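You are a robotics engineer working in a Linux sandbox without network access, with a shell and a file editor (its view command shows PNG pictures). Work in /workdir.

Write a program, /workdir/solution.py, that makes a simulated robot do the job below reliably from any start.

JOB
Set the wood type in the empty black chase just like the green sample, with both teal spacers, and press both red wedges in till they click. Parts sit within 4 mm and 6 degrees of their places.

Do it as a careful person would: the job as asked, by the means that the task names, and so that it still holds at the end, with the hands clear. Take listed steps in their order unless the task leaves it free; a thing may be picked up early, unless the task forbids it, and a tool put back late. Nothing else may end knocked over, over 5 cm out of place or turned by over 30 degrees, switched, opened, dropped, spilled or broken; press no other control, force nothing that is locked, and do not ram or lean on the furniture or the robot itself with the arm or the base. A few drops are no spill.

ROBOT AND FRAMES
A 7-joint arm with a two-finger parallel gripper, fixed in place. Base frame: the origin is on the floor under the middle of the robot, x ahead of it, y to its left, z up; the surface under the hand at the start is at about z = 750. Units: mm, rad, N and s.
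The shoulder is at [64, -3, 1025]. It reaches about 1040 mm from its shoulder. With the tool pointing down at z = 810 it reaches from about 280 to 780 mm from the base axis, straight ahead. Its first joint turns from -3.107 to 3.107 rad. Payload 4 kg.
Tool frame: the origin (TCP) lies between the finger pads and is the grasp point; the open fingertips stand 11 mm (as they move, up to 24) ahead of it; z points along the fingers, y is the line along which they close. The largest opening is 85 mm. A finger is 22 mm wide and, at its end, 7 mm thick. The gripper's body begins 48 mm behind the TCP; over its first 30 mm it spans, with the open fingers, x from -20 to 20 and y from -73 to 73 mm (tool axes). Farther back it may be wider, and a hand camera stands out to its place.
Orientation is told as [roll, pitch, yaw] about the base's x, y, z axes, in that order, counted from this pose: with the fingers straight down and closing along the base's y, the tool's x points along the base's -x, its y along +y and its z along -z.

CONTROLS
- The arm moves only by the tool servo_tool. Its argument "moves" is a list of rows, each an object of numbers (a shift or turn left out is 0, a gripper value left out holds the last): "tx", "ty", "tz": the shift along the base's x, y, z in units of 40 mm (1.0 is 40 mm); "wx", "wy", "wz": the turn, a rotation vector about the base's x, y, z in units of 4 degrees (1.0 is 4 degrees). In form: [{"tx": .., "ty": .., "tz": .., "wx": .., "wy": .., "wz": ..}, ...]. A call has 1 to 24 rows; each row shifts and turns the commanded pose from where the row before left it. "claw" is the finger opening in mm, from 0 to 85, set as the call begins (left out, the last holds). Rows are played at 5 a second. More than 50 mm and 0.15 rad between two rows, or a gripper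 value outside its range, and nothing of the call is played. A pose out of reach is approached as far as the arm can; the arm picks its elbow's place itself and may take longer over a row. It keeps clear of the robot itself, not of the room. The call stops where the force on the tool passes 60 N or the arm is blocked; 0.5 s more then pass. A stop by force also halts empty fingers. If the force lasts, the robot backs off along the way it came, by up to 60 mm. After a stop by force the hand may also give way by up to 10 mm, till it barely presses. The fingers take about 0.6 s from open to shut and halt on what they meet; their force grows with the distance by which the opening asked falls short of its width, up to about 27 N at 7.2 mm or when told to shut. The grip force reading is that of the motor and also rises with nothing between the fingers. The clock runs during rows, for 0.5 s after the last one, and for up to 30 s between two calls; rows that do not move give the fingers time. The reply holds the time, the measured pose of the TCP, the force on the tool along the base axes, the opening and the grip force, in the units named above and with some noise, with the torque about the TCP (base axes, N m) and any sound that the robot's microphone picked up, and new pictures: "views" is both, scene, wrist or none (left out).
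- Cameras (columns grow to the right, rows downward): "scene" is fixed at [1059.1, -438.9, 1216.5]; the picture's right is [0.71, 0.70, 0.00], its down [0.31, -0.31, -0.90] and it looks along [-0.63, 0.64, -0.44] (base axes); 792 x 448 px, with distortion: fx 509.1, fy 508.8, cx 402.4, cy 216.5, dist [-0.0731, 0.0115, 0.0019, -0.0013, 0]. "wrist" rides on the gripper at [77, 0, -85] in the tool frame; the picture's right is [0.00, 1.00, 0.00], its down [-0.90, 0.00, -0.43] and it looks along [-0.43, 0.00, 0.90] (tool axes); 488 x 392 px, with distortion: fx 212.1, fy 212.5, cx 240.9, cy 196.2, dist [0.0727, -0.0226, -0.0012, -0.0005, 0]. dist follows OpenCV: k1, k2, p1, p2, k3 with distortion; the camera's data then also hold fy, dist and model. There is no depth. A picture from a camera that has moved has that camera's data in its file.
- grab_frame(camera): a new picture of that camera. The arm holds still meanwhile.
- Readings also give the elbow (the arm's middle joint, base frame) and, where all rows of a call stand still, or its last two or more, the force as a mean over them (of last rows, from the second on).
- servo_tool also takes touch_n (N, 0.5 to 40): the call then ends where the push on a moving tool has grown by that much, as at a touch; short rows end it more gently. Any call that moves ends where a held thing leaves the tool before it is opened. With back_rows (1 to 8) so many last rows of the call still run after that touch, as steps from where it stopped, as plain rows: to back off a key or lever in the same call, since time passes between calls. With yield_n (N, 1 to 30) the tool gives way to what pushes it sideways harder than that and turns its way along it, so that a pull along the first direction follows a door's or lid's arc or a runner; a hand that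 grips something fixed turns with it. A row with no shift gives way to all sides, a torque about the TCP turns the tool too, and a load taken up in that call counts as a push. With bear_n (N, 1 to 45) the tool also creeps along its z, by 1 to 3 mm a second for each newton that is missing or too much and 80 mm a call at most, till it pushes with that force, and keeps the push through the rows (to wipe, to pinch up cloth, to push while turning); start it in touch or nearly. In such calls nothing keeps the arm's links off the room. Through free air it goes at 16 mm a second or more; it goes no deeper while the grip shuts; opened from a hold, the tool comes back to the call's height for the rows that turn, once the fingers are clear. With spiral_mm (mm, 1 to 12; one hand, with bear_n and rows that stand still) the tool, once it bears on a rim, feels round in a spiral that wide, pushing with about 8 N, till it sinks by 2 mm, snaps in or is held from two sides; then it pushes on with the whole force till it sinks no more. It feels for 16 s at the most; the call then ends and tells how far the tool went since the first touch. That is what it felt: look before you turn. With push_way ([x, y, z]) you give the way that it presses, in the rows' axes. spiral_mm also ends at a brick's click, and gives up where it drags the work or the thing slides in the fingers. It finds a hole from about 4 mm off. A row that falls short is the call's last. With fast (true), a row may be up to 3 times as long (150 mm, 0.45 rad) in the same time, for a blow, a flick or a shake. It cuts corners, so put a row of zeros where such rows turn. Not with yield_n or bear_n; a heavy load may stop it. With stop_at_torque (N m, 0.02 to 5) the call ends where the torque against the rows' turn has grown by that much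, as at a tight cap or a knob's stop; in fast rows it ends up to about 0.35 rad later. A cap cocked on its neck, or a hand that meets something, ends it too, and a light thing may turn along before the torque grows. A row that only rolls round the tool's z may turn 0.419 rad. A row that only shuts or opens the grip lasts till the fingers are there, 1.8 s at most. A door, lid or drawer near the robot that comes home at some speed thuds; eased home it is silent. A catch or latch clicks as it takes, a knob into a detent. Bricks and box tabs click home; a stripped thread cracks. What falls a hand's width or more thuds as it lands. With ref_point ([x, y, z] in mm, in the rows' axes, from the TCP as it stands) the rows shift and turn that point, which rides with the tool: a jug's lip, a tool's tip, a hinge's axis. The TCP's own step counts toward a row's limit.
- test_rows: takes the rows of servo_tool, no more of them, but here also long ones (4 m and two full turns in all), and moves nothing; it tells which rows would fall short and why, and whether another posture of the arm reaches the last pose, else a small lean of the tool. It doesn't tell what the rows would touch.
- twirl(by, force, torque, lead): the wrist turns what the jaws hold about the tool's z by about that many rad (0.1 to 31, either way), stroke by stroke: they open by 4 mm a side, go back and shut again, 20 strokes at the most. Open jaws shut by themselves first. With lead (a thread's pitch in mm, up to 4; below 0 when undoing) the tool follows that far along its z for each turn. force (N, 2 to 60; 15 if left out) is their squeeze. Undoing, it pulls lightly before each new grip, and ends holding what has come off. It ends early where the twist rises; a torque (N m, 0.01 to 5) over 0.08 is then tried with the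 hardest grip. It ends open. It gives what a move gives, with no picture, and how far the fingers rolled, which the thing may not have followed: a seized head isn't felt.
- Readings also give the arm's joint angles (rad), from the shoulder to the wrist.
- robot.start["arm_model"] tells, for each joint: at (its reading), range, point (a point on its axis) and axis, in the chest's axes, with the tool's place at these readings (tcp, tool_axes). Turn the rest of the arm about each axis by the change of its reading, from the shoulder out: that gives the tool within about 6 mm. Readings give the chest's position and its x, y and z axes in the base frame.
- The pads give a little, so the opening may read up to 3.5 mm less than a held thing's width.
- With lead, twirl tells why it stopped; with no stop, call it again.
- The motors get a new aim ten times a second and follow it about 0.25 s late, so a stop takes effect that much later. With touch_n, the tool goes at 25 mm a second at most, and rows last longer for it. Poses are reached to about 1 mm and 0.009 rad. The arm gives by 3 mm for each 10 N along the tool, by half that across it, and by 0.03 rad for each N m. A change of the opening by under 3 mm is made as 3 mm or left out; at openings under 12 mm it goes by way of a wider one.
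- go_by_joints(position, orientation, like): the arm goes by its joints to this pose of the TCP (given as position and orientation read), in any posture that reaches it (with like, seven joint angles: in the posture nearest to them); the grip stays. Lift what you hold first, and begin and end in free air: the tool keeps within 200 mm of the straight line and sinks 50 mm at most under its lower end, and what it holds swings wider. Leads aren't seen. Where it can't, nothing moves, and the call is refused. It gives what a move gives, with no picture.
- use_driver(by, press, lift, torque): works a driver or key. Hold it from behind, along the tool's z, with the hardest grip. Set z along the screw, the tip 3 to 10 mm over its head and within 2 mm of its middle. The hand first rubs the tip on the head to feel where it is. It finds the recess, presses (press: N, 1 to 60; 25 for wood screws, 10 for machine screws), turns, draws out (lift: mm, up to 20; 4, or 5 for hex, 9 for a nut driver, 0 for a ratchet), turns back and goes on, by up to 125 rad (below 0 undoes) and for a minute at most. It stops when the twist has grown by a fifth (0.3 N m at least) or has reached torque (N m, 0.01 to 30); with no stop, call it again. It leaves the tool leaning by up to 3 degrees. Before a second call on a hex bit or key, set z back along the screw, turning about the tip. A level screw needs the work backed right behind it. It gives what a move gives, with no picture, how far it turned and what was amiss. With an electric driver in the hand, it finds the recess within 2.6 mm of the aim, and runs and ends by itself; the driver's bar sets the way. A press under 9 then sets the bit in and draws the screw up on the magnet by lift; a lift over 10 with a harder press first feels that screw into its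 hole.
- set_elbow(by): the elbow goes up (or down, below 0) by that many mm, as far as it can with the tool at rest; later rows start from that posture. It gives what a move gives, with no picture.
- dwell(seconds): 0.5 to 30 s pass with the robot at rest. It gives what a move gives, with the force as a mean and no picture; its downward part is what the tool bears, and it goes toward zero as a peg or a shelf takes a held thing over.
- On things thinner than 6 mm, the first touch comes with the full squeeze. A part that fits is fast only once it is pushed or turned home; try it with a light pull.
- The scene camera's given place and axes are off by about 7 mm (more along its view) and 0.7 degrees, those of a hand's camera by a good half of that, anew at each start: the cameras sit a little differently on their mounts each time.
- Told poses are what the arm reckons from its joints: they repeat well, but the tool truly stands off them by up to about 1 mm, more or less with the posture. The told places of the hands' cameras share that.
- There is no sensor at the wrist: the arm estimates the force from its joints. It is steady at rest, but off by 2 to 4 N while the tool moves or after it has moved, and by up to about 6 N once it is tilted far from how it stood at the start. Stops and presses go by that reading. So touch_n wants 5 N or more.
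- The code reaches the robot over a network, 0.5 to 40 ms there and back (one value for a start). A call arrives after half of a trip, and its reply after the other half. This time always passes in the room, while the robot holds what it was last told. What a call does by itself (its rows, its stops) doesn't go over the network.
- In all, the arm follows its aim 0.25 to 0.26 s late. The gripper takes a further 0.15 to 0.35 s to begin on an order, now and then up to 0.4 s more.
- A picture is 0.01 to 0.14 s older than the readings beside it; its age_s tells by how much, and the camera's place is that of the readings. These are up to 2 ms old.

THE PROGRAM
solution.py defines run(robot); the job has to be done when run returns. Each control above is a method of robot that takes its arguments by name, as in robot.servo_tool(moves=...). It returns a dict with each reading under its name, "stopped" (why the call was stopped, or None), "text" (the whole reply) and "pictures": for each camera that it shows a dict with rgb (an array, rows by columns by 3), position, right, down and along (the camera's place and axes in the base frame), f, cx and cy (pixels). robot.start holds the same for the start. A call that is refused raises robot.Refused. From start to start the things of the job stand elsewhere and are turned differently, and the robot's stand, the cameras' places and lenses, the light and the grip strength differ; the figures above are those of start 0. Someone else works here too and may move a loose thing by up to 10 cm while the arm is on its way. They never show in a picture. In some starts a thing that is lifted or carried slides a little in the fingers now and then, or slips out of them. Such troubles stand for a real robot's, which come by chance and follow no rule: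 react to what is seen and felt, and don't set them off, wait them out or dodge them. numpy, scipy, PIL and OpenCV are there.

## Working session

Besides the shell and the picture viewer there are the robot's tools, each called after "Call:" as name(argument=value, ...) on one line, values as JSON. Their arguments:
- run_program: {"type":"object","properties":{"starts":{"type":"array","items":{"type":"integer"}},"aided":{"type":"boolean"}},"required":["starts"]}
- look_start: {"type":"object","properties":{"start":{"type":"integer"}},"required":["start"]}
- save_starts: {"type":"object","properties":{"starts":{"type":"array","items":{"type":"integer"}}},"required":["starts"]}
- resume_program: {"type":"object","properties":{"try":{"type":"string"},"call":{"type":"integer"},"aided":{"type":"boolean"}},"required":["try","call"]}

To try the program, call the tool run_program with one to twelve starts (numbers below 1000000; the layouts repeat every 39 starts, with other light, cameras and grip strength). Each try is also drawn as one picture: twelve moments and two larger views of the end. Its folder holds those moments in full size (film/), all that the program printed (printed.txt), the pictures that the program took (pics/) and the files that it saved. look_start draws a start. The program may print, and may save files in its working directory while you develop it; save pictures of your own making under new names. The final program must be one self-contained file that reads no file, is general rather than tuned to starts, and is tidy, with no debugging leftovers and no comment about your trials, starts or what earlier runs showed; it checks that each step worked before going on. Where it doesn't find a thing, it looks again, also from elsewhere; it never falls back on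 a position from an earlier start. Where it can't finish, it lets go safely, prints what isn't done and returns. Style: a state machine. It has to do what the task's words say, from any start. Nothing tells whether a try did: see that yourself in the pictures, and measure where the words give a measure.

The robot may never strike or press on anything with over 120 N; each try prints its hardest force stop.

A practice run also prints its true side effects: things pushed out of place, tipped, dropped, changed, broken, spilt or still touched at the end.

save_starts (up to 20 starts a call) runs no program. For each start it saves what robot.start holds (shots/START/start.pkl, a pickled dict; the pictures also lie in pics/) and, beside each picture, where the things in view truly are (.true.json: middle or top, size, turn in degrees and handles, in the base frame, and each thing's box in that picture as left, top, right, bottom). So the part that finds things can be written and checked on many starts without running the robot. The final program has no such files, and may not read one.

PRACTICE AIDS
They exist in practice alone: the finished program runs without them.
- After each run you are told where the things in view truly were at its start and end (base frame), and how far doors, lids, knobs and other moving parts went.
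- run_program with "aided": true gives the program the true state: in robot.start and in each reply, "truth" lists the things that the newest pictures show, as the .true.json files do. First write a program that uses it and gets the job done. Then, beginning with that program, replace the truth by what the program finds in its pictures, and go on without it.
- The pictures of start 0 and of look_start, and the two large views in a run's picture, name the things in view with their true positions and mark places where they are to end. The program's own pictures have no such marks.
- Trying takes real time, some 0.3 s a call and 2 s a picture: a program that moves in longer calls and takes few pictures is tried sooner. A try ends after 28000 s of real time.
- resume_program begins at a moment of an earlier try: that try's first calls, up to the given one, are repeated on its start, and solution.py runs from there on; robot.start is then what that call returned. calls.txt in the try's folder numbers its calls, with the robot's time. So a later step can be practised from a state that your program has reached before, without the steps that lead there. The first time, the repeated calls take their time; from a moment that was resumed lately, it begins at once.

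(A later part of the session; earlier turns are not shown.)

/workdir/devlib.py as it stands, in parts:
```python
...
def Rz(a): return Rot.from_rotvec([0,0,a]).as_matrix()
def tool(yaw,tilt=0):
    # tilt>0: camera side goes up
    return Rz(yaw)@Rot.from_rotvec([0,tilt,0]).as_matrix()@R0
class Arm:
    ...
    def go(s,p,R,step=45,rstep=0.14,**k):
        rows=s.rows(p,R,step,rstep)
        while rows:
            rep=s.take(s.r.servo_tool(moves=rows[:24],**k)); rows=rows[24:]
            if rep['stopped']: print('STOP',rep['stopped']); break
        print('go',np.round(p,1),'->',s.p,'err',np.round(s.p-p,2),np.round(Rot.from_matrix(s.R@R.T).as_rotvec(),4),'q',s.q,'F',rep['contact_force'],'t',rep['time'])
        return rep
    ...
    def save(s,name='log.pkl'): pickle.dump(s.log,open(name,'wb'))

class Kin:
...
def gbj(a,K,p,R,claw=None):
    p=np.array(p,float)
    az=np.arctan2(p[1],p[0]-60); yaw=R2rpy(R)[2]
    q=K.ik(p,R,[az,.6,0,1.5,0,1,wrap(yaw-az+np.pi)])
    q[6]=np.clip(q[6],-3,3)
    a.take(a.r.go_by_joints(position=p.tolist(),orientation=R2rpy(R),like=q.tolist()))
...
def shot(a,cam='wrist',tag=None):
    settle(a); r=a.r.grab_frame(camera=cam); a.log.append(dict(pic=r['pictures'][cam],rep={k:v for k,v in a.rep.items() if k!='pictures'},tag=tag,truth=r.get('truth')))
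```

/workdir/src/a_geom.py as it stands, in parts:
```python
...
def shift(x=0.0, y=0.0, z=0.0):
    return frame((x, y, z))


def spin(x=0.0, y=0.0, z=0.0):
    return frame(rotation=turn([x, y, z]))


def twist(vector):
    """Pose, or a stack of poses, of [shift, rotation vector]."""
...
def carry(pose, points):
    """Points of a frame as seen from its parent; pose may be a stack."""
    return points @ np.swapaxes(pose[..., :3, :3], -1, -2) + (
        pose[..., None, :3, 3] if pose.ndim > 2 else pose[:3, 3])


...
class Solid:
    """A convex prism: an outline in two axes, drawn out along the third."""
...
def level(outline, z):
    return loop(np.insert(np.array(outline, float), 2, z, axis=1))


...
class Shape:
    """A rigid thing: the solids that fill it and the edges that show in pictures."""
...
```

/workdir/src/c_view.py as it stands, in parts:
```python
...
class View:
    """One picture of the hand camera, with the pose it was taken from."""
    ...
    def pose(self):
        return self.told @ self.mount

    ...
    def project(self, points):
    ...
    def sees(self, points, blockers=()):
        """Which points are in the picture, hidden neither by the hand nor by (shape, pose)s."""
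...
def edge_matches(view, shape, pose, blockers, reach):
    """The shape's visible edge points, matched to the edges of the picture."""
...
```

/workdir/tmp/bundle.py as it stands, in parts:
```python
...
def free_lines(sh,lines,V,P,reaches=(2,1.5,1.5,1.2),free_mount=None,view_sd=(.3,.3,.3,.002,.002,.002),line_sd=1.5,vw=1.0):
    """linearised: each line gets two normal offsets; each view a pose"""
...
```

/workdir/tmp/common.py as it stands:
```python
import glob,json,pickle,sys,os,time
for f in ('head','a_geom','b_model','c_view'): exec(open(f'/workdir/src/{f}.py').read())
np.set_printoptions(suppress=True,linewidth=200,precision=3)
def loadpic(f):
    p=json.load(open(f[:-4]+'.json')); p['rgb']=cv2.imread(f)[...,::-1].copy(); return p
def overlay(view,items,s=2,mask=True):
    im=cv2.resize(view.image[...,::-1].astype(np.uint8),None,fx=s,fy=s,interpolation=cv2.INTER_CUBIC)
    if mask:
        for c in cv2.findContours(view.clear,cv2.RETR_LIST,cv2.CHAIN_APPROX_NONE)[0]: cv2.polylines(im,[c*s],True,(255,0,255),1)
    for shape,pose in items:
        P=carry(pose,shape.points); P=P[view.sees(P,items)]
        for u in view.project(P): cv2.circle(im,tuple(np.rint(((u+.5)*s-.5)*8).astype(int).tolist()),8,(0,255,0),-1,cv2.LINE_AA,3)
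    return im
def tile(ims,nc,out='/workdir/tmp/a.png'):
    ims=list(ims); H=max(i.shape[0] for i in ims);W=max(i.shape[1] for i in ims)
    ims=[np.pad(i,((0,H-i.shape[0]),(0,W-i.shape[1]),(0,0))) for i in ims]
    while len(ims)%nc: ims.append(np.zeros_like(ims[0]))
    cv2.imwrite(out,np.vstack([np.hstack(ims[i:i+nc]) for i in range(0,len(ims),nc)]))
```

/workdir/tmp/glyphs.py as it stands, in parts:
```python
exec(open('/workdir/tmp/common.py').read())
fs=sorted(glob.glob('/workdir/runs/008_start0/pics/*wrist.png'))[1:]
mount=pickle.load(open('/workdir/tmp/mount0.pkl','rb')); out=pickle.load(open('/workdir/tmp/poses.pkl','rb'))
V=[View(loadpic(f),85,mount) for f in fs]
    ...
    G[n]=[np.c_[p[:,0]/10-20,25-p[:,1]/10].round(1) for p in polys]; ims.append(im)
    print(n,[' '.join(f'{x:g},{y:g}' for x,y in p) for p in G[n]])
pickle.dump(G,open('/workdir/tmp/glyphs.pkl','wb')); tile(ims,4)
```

View /workdir/tmp/a.png

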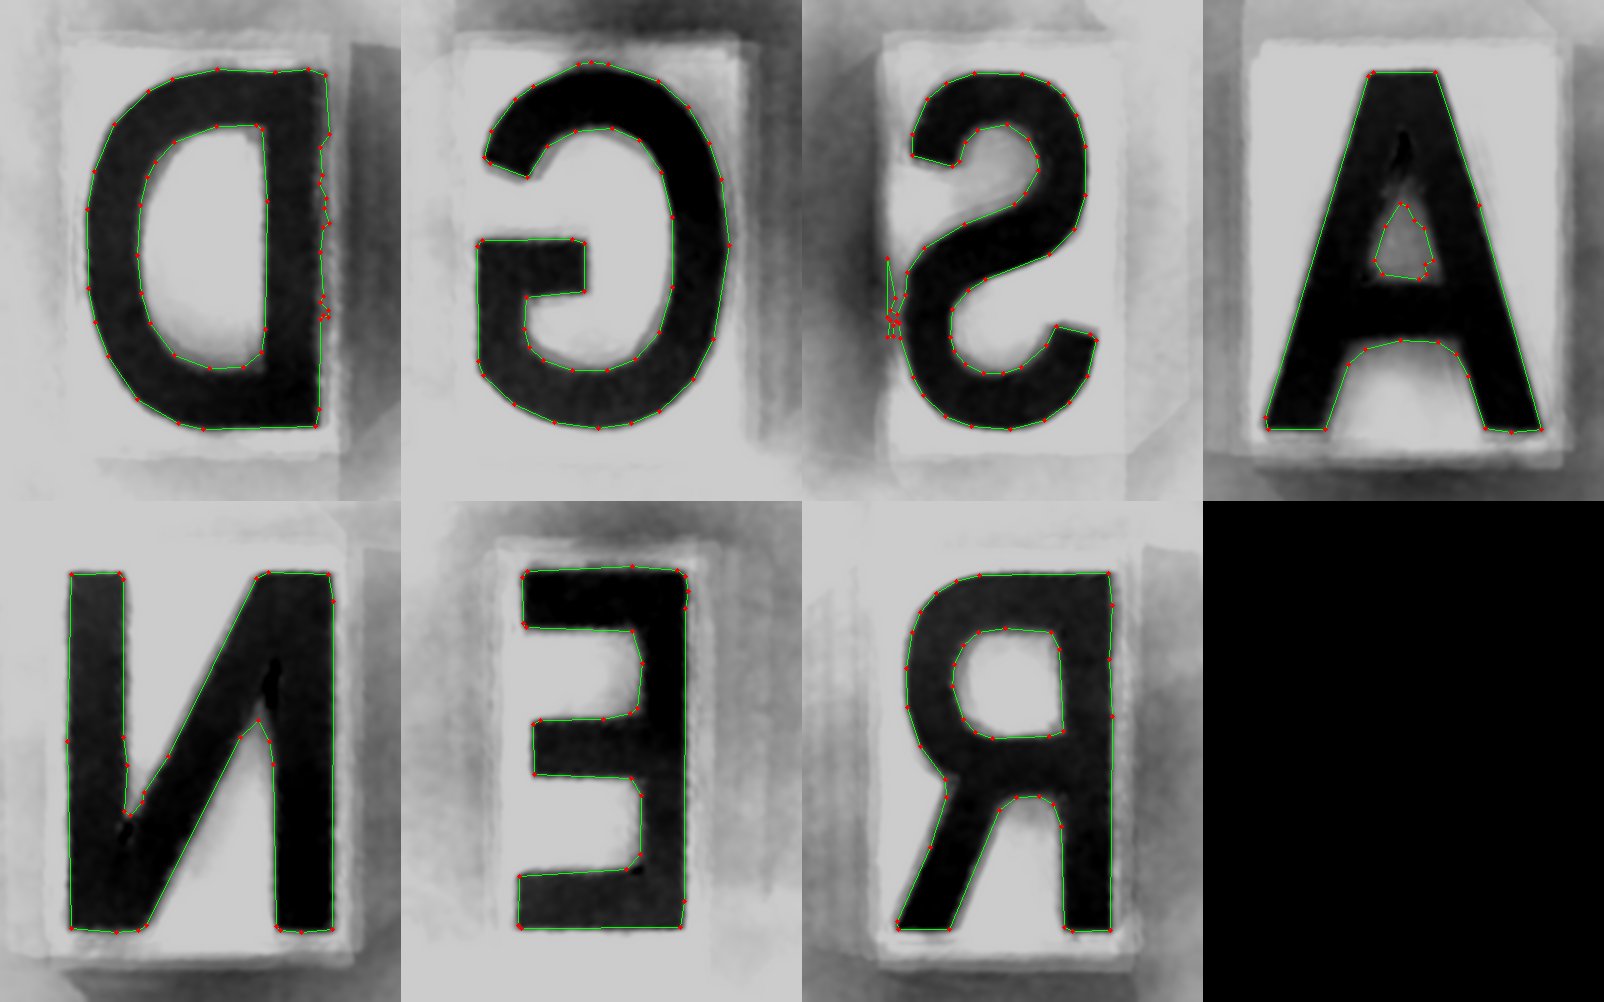

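```bash
cd /workdir; cat > tmp/glyphs2.py <<'EOF'
exec(open('/workdir/tmp/common.py').read())
fs=sorted(glob.glob('/workdir/runs/008_start0/pics/*wrist.png'))[1:]
mount=pickle.load(open('/workdir/tmp/mount0.pkl','rb')); out=pickle.load(open('/workdir/tmp/poses.pkl','rb'))
V=[View(loadpic(f),85,mount) for f in fs]
W=dict(D=27.7,G=29,S=23.7,A=32,N=30.3,E=20.8,R=25.9)
G=dict(
D=['11.8,18 1.5,18 -4.2,16.6 -8.6,12.6 -10.9,6.9 -11.4,0 -10.8,-6.9 -8.5,-12.4 -4.2,-16.5 1.5,-18 11.8,-18','6.8,12.3 1.6,12.3 -2.9,10.7 -5.5,6.5 -6.3,0 -5.5,-6.5 -2.9,-10.6 1.6,-12.2 6.8,-12.2'],
G=['-1,18.5 -6.8,16.6 -10.3,13 -11.8,9 -7.4,7.3 -5.2,10.8 -1,12.5 3.8,11.2 6.5,7 7.3,0 6.3,-7.2 3.4,-11.1 -1.2,-12.3 -7.6,-10.2 -7.6,-4.3 -1.7,-4.3 -1.7,1.1 -12.4,1.1 -12.4,-12.2 -7,-16.5 -0.3,-18 5.8,-16.2 10.2,-11.2 12.4,-3.5 12.4,3.5 10.2,12 5.7,16.9'],
S=['-0.5,18 -5.6,16.7 -8.2,13.6 -9.2,9.5 -4.6,8.4 -3.2,11.6 0,12.7 2.7,11.2 3.6,8 1.6,4.9 -5.8,1.6 -9,-1.4 -10.1,-7.2 -8.5,-13.6 -5,-17 -0.5,-18 4.2,-17.1 7.8,-14 9.5,-8.7 5.2,-7.4 3,-11.1 -0.8,-12.4 -4,-11.2 -5.3,-7.4 -3.2,-3.6 4.7,-0.3 7.6,3 8.5,8 7.4,13.5 4.4,16.9'],
A=['3.3,18 -3.3,18 -14,-18 -7.9,-18 -5.2,-8.8 5.2,-8.8 7.9,-18 14,-18','0,9 3.6,-3.2 -3.6,-3.2'],
N=['13.1,18 6,18 -7.6,-9 -7.6,18 -13.1,18 -13.1,-18 -5.8,-18 7.6,9 7.6,-18 13.1,-18'],
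E=['-7.9,18 -7.9,12.4 3.9,12.4 3.9,3.1 -6.8,3.1 -6.8,-2.4 3.9,-2.4 3.9,-12.4 -8.3,-12.4 -8.3,-18 8.4,-18 8.4,18'],
R=['10.8,18 -1.5,18 -6.2,16.2 -8.9,12.6 -9.7,6.5 -8.3,0.8 -4.8,-2.9 -10.7,-18 -5.3,-18 0.3,-4 6.1,-4 6.1,-18 10.8,-18','6.1,12.4 -1,12.4 -4,10.6 -5.1,6.7 -3.9,3 -1,1.3 6.1,1.3'])
def parse(s): return np.array([p.split(',') for p in s.split()],float)
R={};ims=[]
for k,n in enumerate('DGSANER'):
    polys=[parse(s) for s in G[n]]; cuts=np.cumsum([len(p) for p in polys])[:-1]; X0=np.vstack(polys); X=X0.copy()
    b=box(-W[n]/2,W[n]/2,-21,21,0,20)
    idx=np.concatenate([np.c_[i,np.roll(i,-1)] for i in np.split(np.arange(len(X)),cuts)])
    for it in range(6):
        ls=sum([level(p,23.2) for p in np.split(X,cuts)],[])
        sh=Shape([b],ls+b.lines,1.0); L=np.array(ls+b.lines)
        frac=norm(sh.points-L[sh.numbers,0],axis=1)/norm(L[sh.numbers,1]-L[sh.numbers,0],axis=1)
        A=[];bb=[];ww=[];used=[]
        for v in V[16:44]:
            P=out[n][0]; c=carry(P,sh.middle)
            if norm(c-v.eye)>190 or v.sees(carry(P,sh.points[sh.numbers<len(ls)])).mean()<.9: continue
            f=fit(sh,P,[v],[1,1,.3,.004,.004,.02],reaches=(3,2,1.5,1.2))
            if f.support<.6: continue
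            used.append((v,f))
            c,nr,o,w=edge_matches(v,sh,f.pose,[],1.5); m=sh.numbers[c]<len(ls); c,nr,o,w=c[m],nr[m],o[m],w[m]
            s=v.project(carry(f.pose,sh.points[c])); J=np.zeros((len(c),len(X),2))
            for a in (0,1):
                d=((v.project(carry(f.pose,sh.points[c]+np.eye(3)[a]*.1))-s)*nr).sum(1)/.1
                J[np.arange(len(c)),idx[sh.numbers[c],0],a]=d*(1-frac[c]); J[np.arange(len(c)),idx[sh.numbers[c],1],a]=d*frac[c]
            A.append(J.reshape(len(c),-1));bb.append(o);ww.append(w)
        A=np.vstack(A);bb=np.concatenate(bb);ww=np.concatenate(ww);st=np.zeros(X.size)
        for _ in range(4):
            t=ww/(1+((bb-A@st)/.5)**2)/.5**2; st=np.linalg.solve(A.T@(A*t[:,None])+np.eye(X.size)/.3**2,A.T@(t*bb)-(X-X0).ravel()/.3**2)
        X=X+st.reshape(-1,2)
    R[n]=[' '.join(f'{x:g},{y:g}' for x,y in p.round(1)+0) for p in np.split(X,cuts)]
    print(n,len(used),[round(f.support,2) for v,f in used],np.abs(X-X0).max().round(2),R[n])
    if n=='S':
        for v,f in used:
            g=fit(sh,f.pose@spin(z=np.pi),[v],[1,1,.3,.004,.004,.02],reaches=(3,2,1.5,1.2)); print('  flip',round(f.support,2),round(g.support,2))
    for v,f in used[:2]:
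        u=(v.project(carry(f.pose,sh.middle))*4).astype(int); im=overlay(v,[(sh,f.pose)],4,False); im=np.pad(im,((240,240),(240,240),(0,0))); ims.append(im[u[1]+20:u[1]+460,u[0]+20:u[0]+460])
pickle.dump(R,open('/workdir/tmp/glyphs.pkl','wb')); tile(ims,4)
EOF
python tmp/glyphs2.py
```

```text
D 5 [np.float64(0.88), np.float64(0.87), np.float64(0.95), np.float64(0.95), np.float64(0.89)] 0.52 ['12,18.2 1.5,18.4 -4.4,16.9 -8.9,12.9 -11.2,6.9 -11.8,0 -11,-6.9 -8.7,-12.6 -4.5,-17 1.4,-18 12,-17.9', '6.3,12.4 1.7,12.2 -2.9,10.7 -5.4,6.5 -6.1,0 -5.1,-6.3 -2.8,-10.6 1.5,-12.2 6.3,-12']
G 5 [np.float64(0.9), np.float64(0.88), np.float64(0.93), np.float64(0.9), np.float64(0.89)] 0.6 ['-1,18.5 -6.9,16.6 -10.5,13.2 -12.2,8.8 -7.3,6.8 -5.1,10.7 -0.8,12.2 3.6,11.1 6.1,6.8 7.1,0 6.1,-7.2 3.4,-11.1 -1.4,-12.5 -7.5,-10.2 -7.6,-4.7 -1.4,-4.6 -1.4,1 -12.7,1 -12.8,-12.5 -7.3,-17 -0.3,-18.5 6.1,-16.8 10.8,-11.4 12.4,-3.6 12.5,3.7 10.3,11.9 5.8,17']
S 8 [np.float64(0.91), np.float64(0.95), np.float64(0.91), np.float64(0.9), np.float64(0.95), np.float64(0.79), np.float64(0.93), np.float64(0.91)] 0.52 ['-0.5,18.4 -6,17 -8.4,13.7 -9.4,9.3 -4.9,8.3 -3.4,11.8 0.1,13 3,11.7 3.8,7.8 1.9,4.8 -5.9,1.8 -9,-1.3 -10.3,-7.3 -9,-13.8 -5.2,-17.4 -0.4,-18.3 4.4,-17.4 8,-14.1 9.8,-8.5 5.2,-7.2 3.4,-11.3 -0.9,-12.6 -4.4,-11.3 -5.5,-7.3 -3.4,-3.7 5,-0.5 7.9,2.8 8.8,8.1 7.9,13.7 4.7,17.2']
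  flip 0.91 0.81
  flip 0.95 0.79
  flip 0.91 0.75
  flip 0.9 0.82
  flip 0.95 0.78
  flip 0.79 0.67
  flip 0.93 0.74
  flip 0.91 0.79
A 9 [np.float64(0.79), np.float64(0.99), np.float64(0.96), np.float64(0.95), np.float64(0.86), np.float64(0.97), np.float64(0.96), np.float64(0.97), np.float64(0.89)] 1.62 ['3.5,18 -3.9,18 -14.3,-18.1 -8.1,-18.1 -5.5,-9 5.2,-9 7.8,-18.1 13.9,-18.1', '-0.2,10.6 4,-3.1 -4.2,-3']
N 4 [np.float64(0.89), np.float64(0.86), np.float64(0.92), np.float64(0.88)] 0.37 ['13.3,18 5.7,18.1 -7.5,-8.7 -7.3,18.1 -13.2,18.1 -13.3,-18 -5.5,-18.1 7.5,9 7.2,-18.1 13.2,-18.2']
E 10 [np.float64(0.86), np.float64(0.91), np.float64(0.86), np.float64(0.84), np.float64(0.83), np.float64(0.86), np.float64(0.89), np.float64(0.91), np.float64(0.96), np.float64(0.95)] 0.43 ['-8,18.1 -8.2,12.1 4,12.1 4,3.3 -7.2,3.2 -7.2,-2.8 4.1,-2.7 3.9,-12 -8.6,-12.1 -8.7,-18.1 8.5,-18.1 8.5,18.1']
R 7 [np.float64(0.96), np.float64(0.98), np.float64(0.92), np.float64(0.9), np.float64(0.94), np.float64(0.86), np.float64(0.86)] 0.59 ['11.2,18.1 -1.8,18.1 -6.4,16.6 -9.2,12.6 -9.8,6.5 -8.5,0.6 -4.7,-3.2 -10.8,-18 -5,-18 0.4,-4.6 6.1,-4.4 6.1,-18 11.2,-18', '6,12.2 -0.9,12.1 -3.9,10.7 -4.8,6.8 -3.7,3 -1.2,1.6 6.1,1.7']
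```

View /workdir/tmp/a.png

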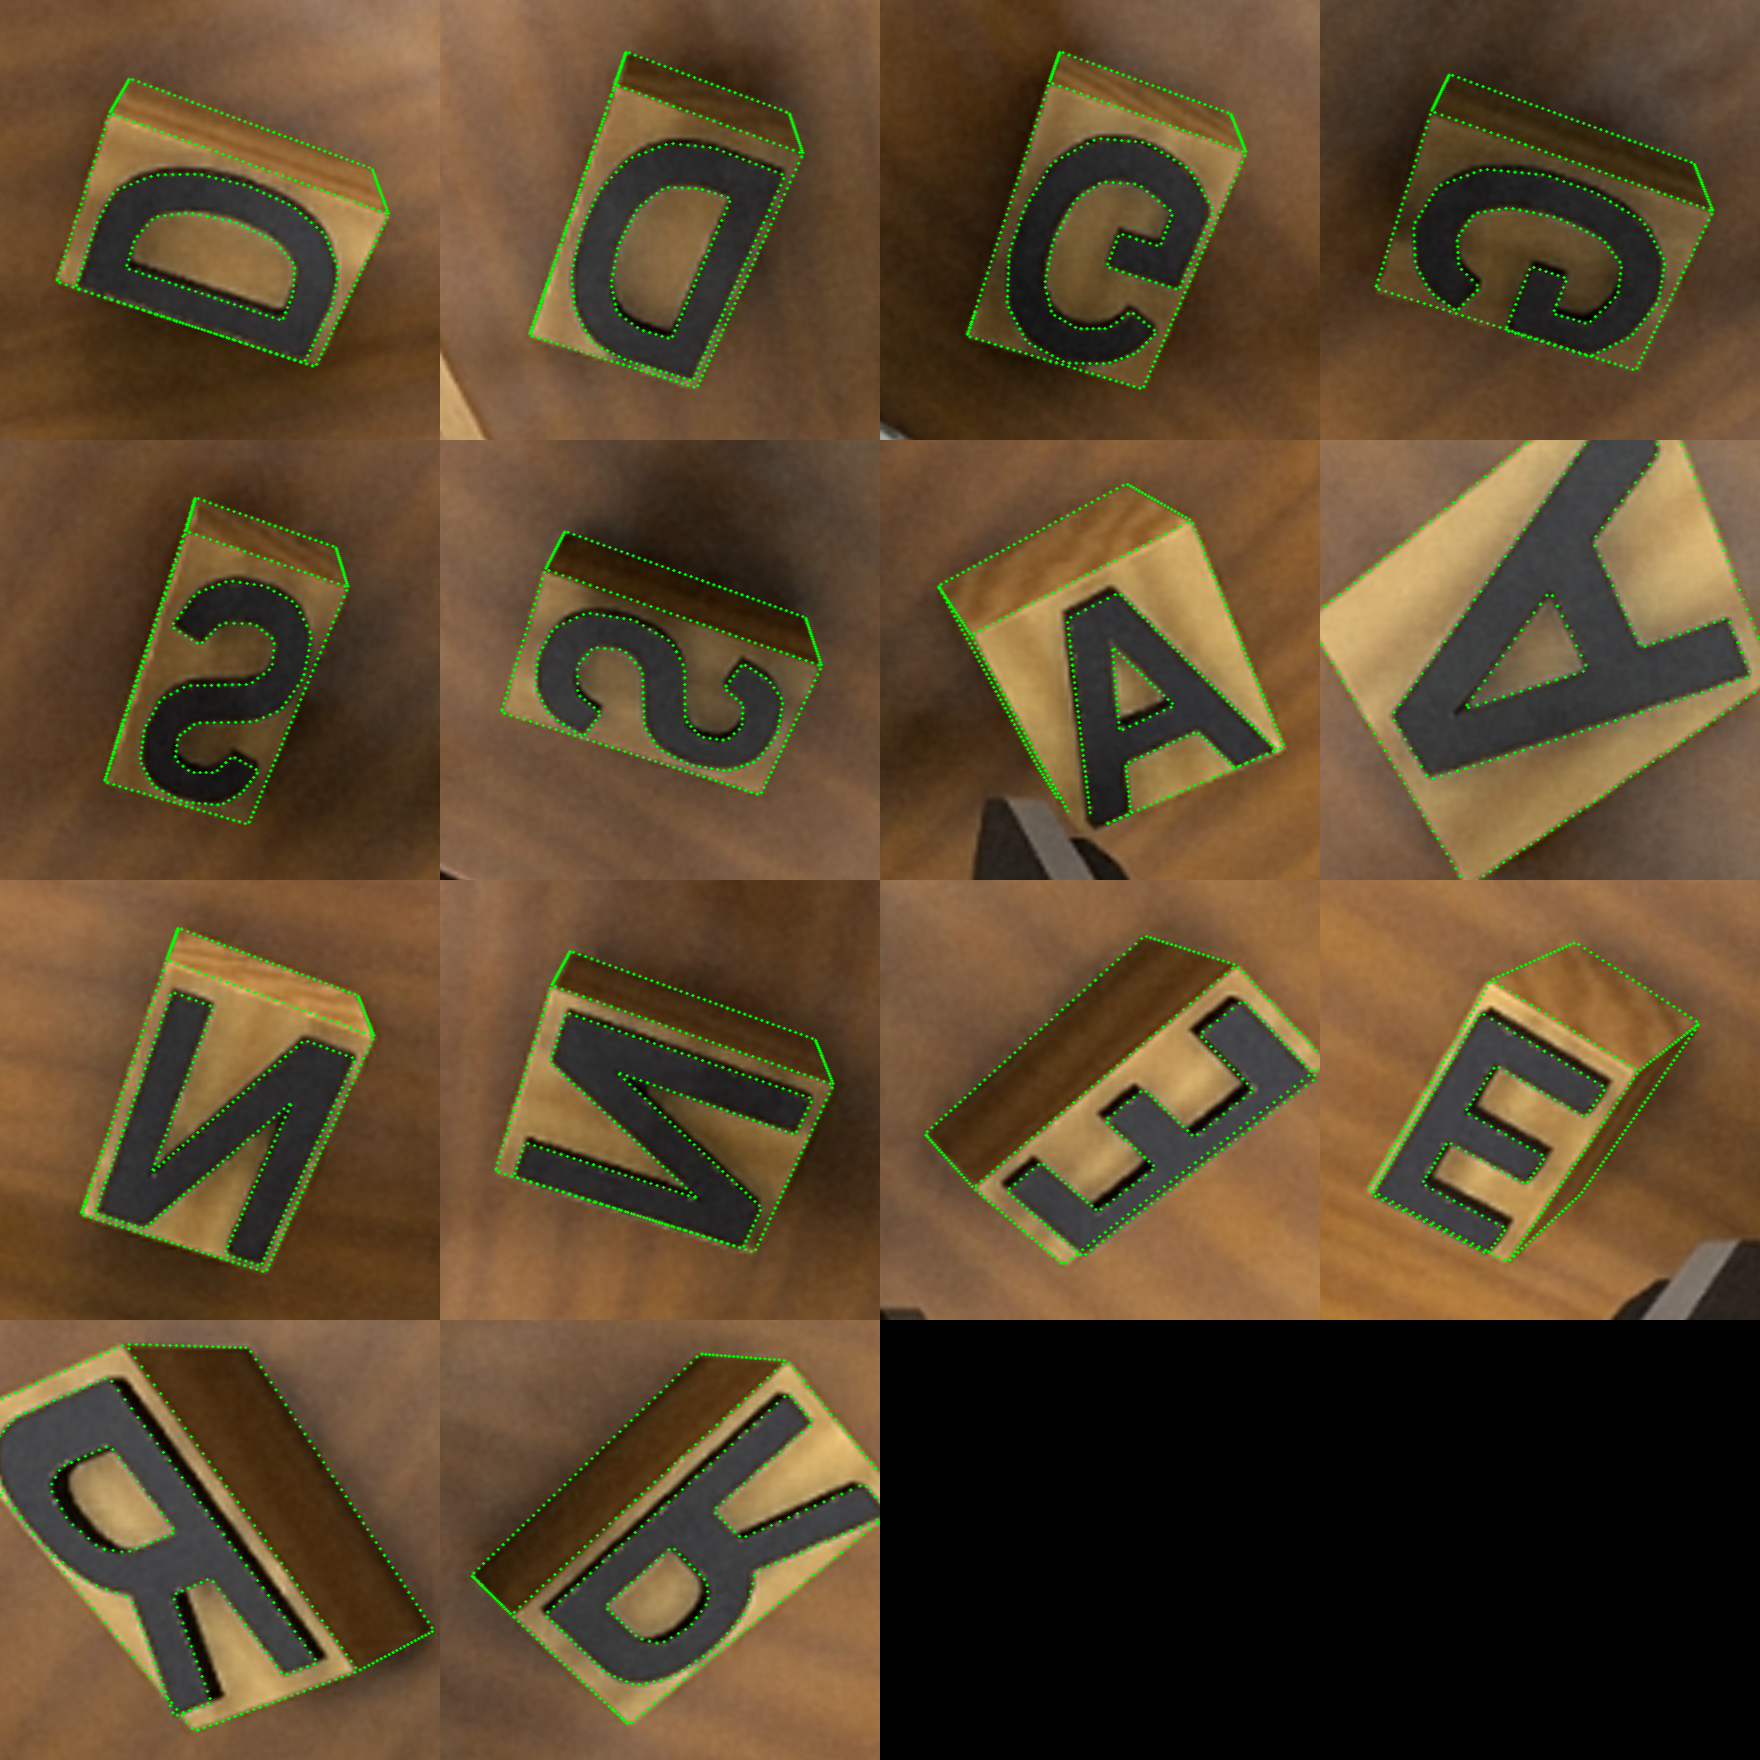

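```bash
cd /workdir; cat > tmp/wedge.py <<'EOF'
__name__='x'
exec(open('/workdir/tmp/bundle.py').read())
fs=sorted(glob.glob('/workdir/runs/008_start0/pics/*wrist.png'))[1:]
mount=pickle.load(open('/workdir/tmp/mount0.pkl','rb'))
V=[View(loadpic(f),85,mount) for f in fs]+[View(loadpic(f),85,mount) for f in sorted(glob.glob('/workdir/runs/00[45]_start0/pics/*wrist.png'))]
pr=[(-4,0),(4,0),(6,9),(6,23),(-6,23),(-6,9)]
s=Solid(pr,-20,20,axis=0); sh=Shape([s],s.lines,1.0)
ims=[]
for (x,y,a) in ((464,154,149),(791,121,115)):
  best=[]
  for sg in (0,np.pi):
    T=shift(x-.6,y+1.4,756)@spin(z=np.radians(a)+sg)@spin(x=np.pi/2)@shift(z=-11.5)
    vs=[v for v in V if norm(v.eye-T[:3,3])<170 and v.sees(carry(T,sh.points)).mean()>.95]
    if not vs: continue
    F=[fit(sh,T,[v],[1.5,1.5,.5,.004,.004,.02],reaches=(4,3,2,1.5,1.2)) for v in vs]
    print(sg,[float(round(f.support,2)) for f in F]); best.append((np.mean([f.support for f in F]),vs,F,T))
  if not best: continue
  _,vs,F,T=max(best,key=lambda b:b[0])
  P=fit(sh,T,vs,[1.5,1.5,.5,.004,.004,.02]).pose
  x_,P=free_lines(sh,s.lines,vs,P,line_sd=1.0,vw=2,reaches=(3,2,2,1.5,1.5))
  for i,v in enumerate(vs):
    Pi=P@twist(x_[12+6*i:18+6*i])
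    u=(v.project(carry(Pi,sh.middle))*3).astype(int); im=overlay(v,[(sh,Pi)] if i%2 else [],3,False); im=np.pad(im,((240,240),(240,240),(0,0))); ims.append(im[u[1]+40:u[1]+440,u[0]+40:u[0]+440])
tile(ims[:20],5)
EOF
python tmp/wedge.py
```

```text
0 [0.83, 0.87, 0.79, 0.87, 0.84, 0.82, 0.76, 0.86, 0.87, 0.81, 0.84, 0.76]
3.141592653589793 [0.45, 0.78, 0.62, 0.45, 0.79, 0.71, 0.69, 0.55, 0.51, 0.68, 0.56, 0.61]
0 [-20.13  -4.     0.34 -20.13   4.     0.34] 18 [0.4 0.4] 0.21
1 [-19.82   3.53   0.1  -19.82   5.53   9.1 ] 72 [0.3  0.33] 0.19
2 [-19.88   5.88   9.   -19.88   5.88  23.  ] 133 [0.3  0.33] 0.16
3 [-19.84   6.    23.06 -19.84  -6.    23.06] 72 [0.3  0.34] 0.17
4 [-20.04  -5.52  23.   -20.04  -5.52   9.  ] 35 [0.33 0.59] 0.25
5 [-19.94  -5.67   9.07 -19.94  -3.67   0.07] 19 [0.38 0.81] 0.11
6 [19.95 -4.    0.08 19.95  4.    0.08] 32 [0.34 0.35] 0.29
7 [19.95  3.52  0.11 19.95  5.52  9.11] 65 [0.3  0.33] 0.13
8 [19.89  5.68  9.   19.89  5.68 23.  ] 123 [0.3  0.32] 0.26
9 [19.9   6.   22.96 19.9  -6.   22.96] 85 [0.31 0.34] 0.15
10 [19.94 -6.05 23.   19.94 -6.05  9.  ] 33 [0.31 0.35] 0.14
11 [19.96 -5.72  9.06 19.96 -3.72  0.06] 17 [0.32 0.37] 0.13
12 [-20.    -4.01   0.1   20.    -4.01   0.1 ] 40 [0.83 0.41] 0.18
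13 [-20.     3.66   0.01  20.     3.66   0.01] 393 [0.34 0.34] 0.15
14 [-20.     6.35   8.49  20.     6.35   8.49] 180 [0.42 0.35] 0.92
15 [-20.     5.85  22.67  20.     5.85  22.67] 380 [0.33 0.34] 0.13
16 [-20.    -5.49  22.92  20.    -5.49  22.92] 160 [0.34 0.34] 0.09
17 [-20.  -6.   9.  20.  -6.   9.] 0 [1. 1.] 
mount [ 4.52   0.966 -4.708  0.006  0.004 -0.001] pose [457.203 145.315 755.556   0.533   1.922   1.913]
```

View /workdir/tmp/a.png

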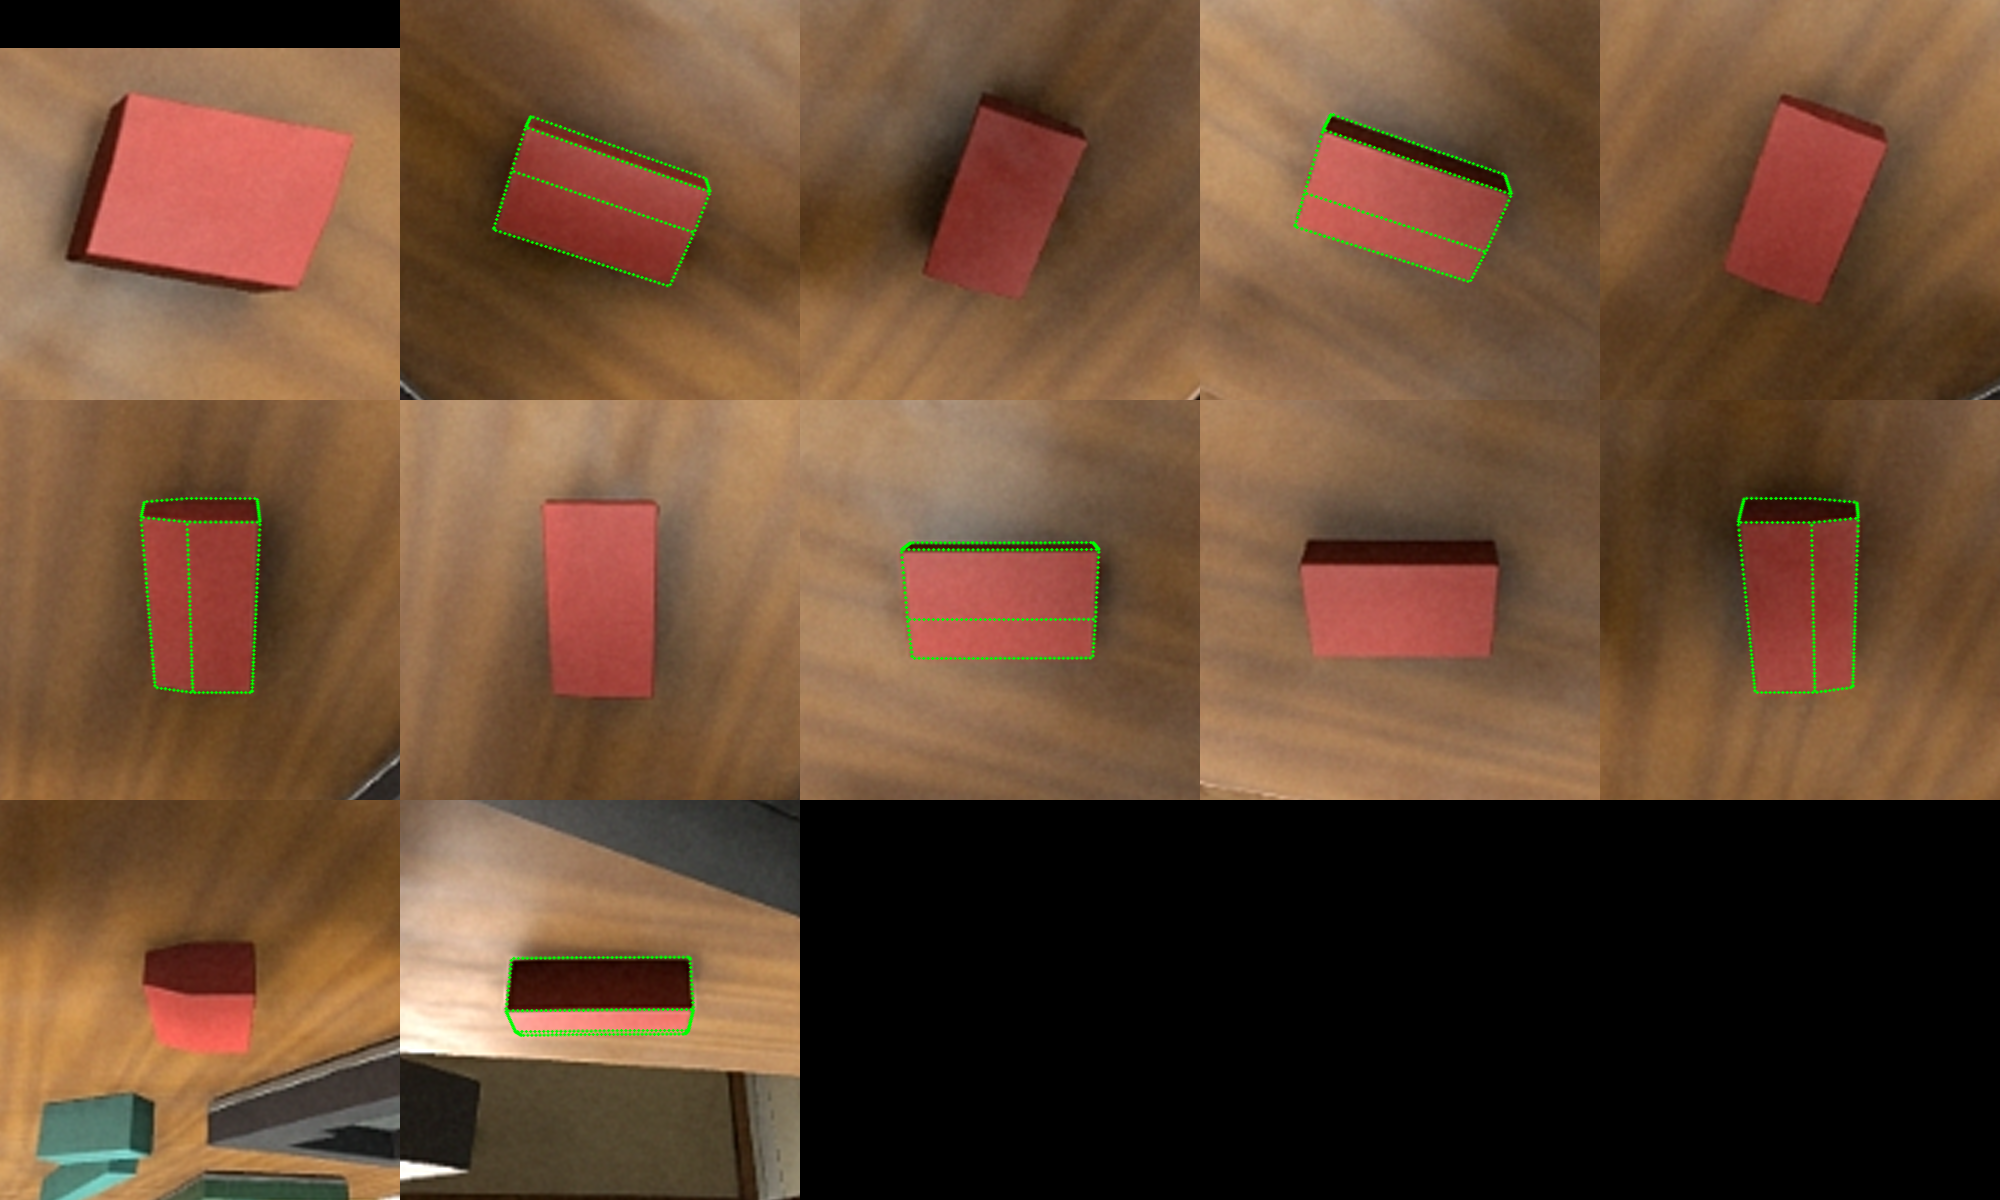

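```bash
cd /workdir; cat > solution.py <<'EOF'
import sys,os,time
sys.path.insert(0,'/workdir')
from devlib import *
def run(robot):
    a=Arm(robot); K=Kin(robot.start)
    c=np.array([868,-72,770.])
    for yaw,tilt,dist,off in ((np.radians(0),0.35,100,0),(np.radians(45),0.3,90,0),(np.radians(-45),0.3,100,0),(np.radians(45),0.3,70,-50),(np.radians(45),0.3,70,50)):
        # camera outward: yaw+pi puts the camera on the far side
        R=Rz(0)@Rot.from_rotvec([0,-0.3,0]).as_matrix()@tool(yaw+np.pi)
        aim=c+off*np.array([.707,-.707,0])
        p=aim-R[:,2]*dist-R[:,0]*10
        print(p)
        try:
            if not a.log: gbj(a,K,p+[0,0,60],R)
            a.go(p,R); shot(a,tag='s')
        except robot.Refused as e: print(e)
    a.save()
EOF
```

```text
(no output)
```

Call:
run_program(starts=[0])

```text
start 0: the program ran to its end; ended at 23 s after 16 calls; force stops 0; side effects: none; picture: runs/010_start0/film.png
truly, at the start (base frame, mm): black chase middle [566.0, 219.0, 758.0], turned -65.0 degrees; letter d block middle [348.0, 232.0, 762.0], turned 7.0 degrees; letter g block middle [437.0, 419.0, 762.0], turned -22.0 degrees; letter s block middle [250.0, 353.0, 762.0], turned -121.0 degrees; letter a block middle [269.0, 417.0, 762.0], turned 111.0 degrees; letter n block middle [204.0, 538.0, 762.0], turned 126.0 degrees; letter e block middle [333.0, 343.0, 762.0], turned -50.0 degrees; letter r block middle [406.0, 327.0, 762.0], turned 109.0 degrees; spacing block middle [554.0, 47.0, 760.0], turned 173.0 degrees; spacing stick middle [663.0, -56.0, 760.0], turned -52.0 degrees; red wedge middle [464.0, 154.0, 756.0], turned 149.0 degrees; red wedge middle [791.0, 121.0, 756.0], turned 115.0 degrees; wooden paste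 brush middle [558.0, 431.0, 758.0], turned -43.0 degrees; bone folder middle [431.0, 573.0, 756.0], turned -37.0 degrees; paste dish middle [558.0, 545.0, 762.0], turned -45.0 degrees; rubber stamp middle [254.0, 672.0, 789.0], turned -45.0 degrees
truly, at the end (base frame, mm): black chase middle [566.0, 219.0, 758.0], turned -65.0 degrees; letter d block middle [348.0, 232.0, 762.0], turned 7.0 degrees; letter s block middle [250.0, 353.0, 762.0], turned -121.0 degrees; letter a block middle [269.0, 417.0, 762.0], turned 111.0 degrees; letter n block middle [204.0, 538.0, 762.0], turned 126.0 degrees; letter e block middle [333.0, 343.0, 762.0], turned -50.0 degrees; spacing block middle [554.0, 47.0, 760.0], turned 173.0 degrees; spacing stick middle [663.0, -56.0, 760.0], turned -52.0 degrees; red wedge middle [464.0, 154.0, 756.0], turned 149.0 degrees; red wedge middle [791.0, 121.0, 756.0], turned 115.0 degrees; green sample chase middle [868.0, -72.0, 776.0], turned -45.0 degrees; beige card tag middle [1018.0, -28.0, 750.0], turned -45.0 degrees; pink card tag middle [947.0, 128.0, 753.0], turned -39.0 degrees; teal painted board middle [1033.0, -325.0, 751.0], turned -41.0 degrees; black glass paperweight middle [1057.0, 161.0, 787.0], turned -45.0 degrees; green paint dish middle [884.0, 248.0, 762.0], turned -45.0 degrees
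[828.89461444 -72.         862.57844685]
go [828.9 -72.  862.6] -> [829.  -72.1 862.9] err [ 0.11 -0.1   0.32] [ 0.001  -0.002  -0.0013] q [-0.099  1.087  0.03   0.682 -0.07   1.072  0.133] F [-0.8, 0.7, 1.1] t 7.9
[834.6479323  -79.07106781 853.8906406 ]
go [834.6 -79.1 853.9] -> [835.  -79.6 852.8] err [ 0.35 -0.53 -1.09] [-0.0002  0.0034  0.0048] q [-0.147  1.131 -0.103  0.621  0.065  1.096  0.887] F [-0.4, 0.1, -0.2] t 10.8
[831.69273024 -64.92893219 863.44400549]
go [831.7 -64.9 863.4] -> [830.8 -64.6 863.2] err [-0.89  0.33 -0.24] [-0.001   0.0076  0.0003] q [-0.051  1.1    0.161  0.653 -0.192  1.107 -0.621] F [-0.1, 0.2, -0.2] t 14.8
[805.20833644 -43.72106781 834.78391082]
go [805.2 -43.7 834.8] -> [805.  -42.4 836. ] err [-0.21  1.32  1.22] [-0.0008 -0.0015  0.003 ] q [-0.119  1.035 -0.138  0.899  0.124  0.913  0.794] F [-0.7, 1.0, 0.4] t 18.9
[ 875.90833644 -114.42106781  834.78391082]
go [ 875.9 -114.4  834.8] -> [ 871.1 -110.2  834.5] err [-4.81  4.22 -0.28] [ 0.0014 -0.0022  0.0012] q [-0.157  1.414 -0.119  0.037  0.07   1.393  0.941] F [-0.6, 0.8, 0.7] t 21.5
```

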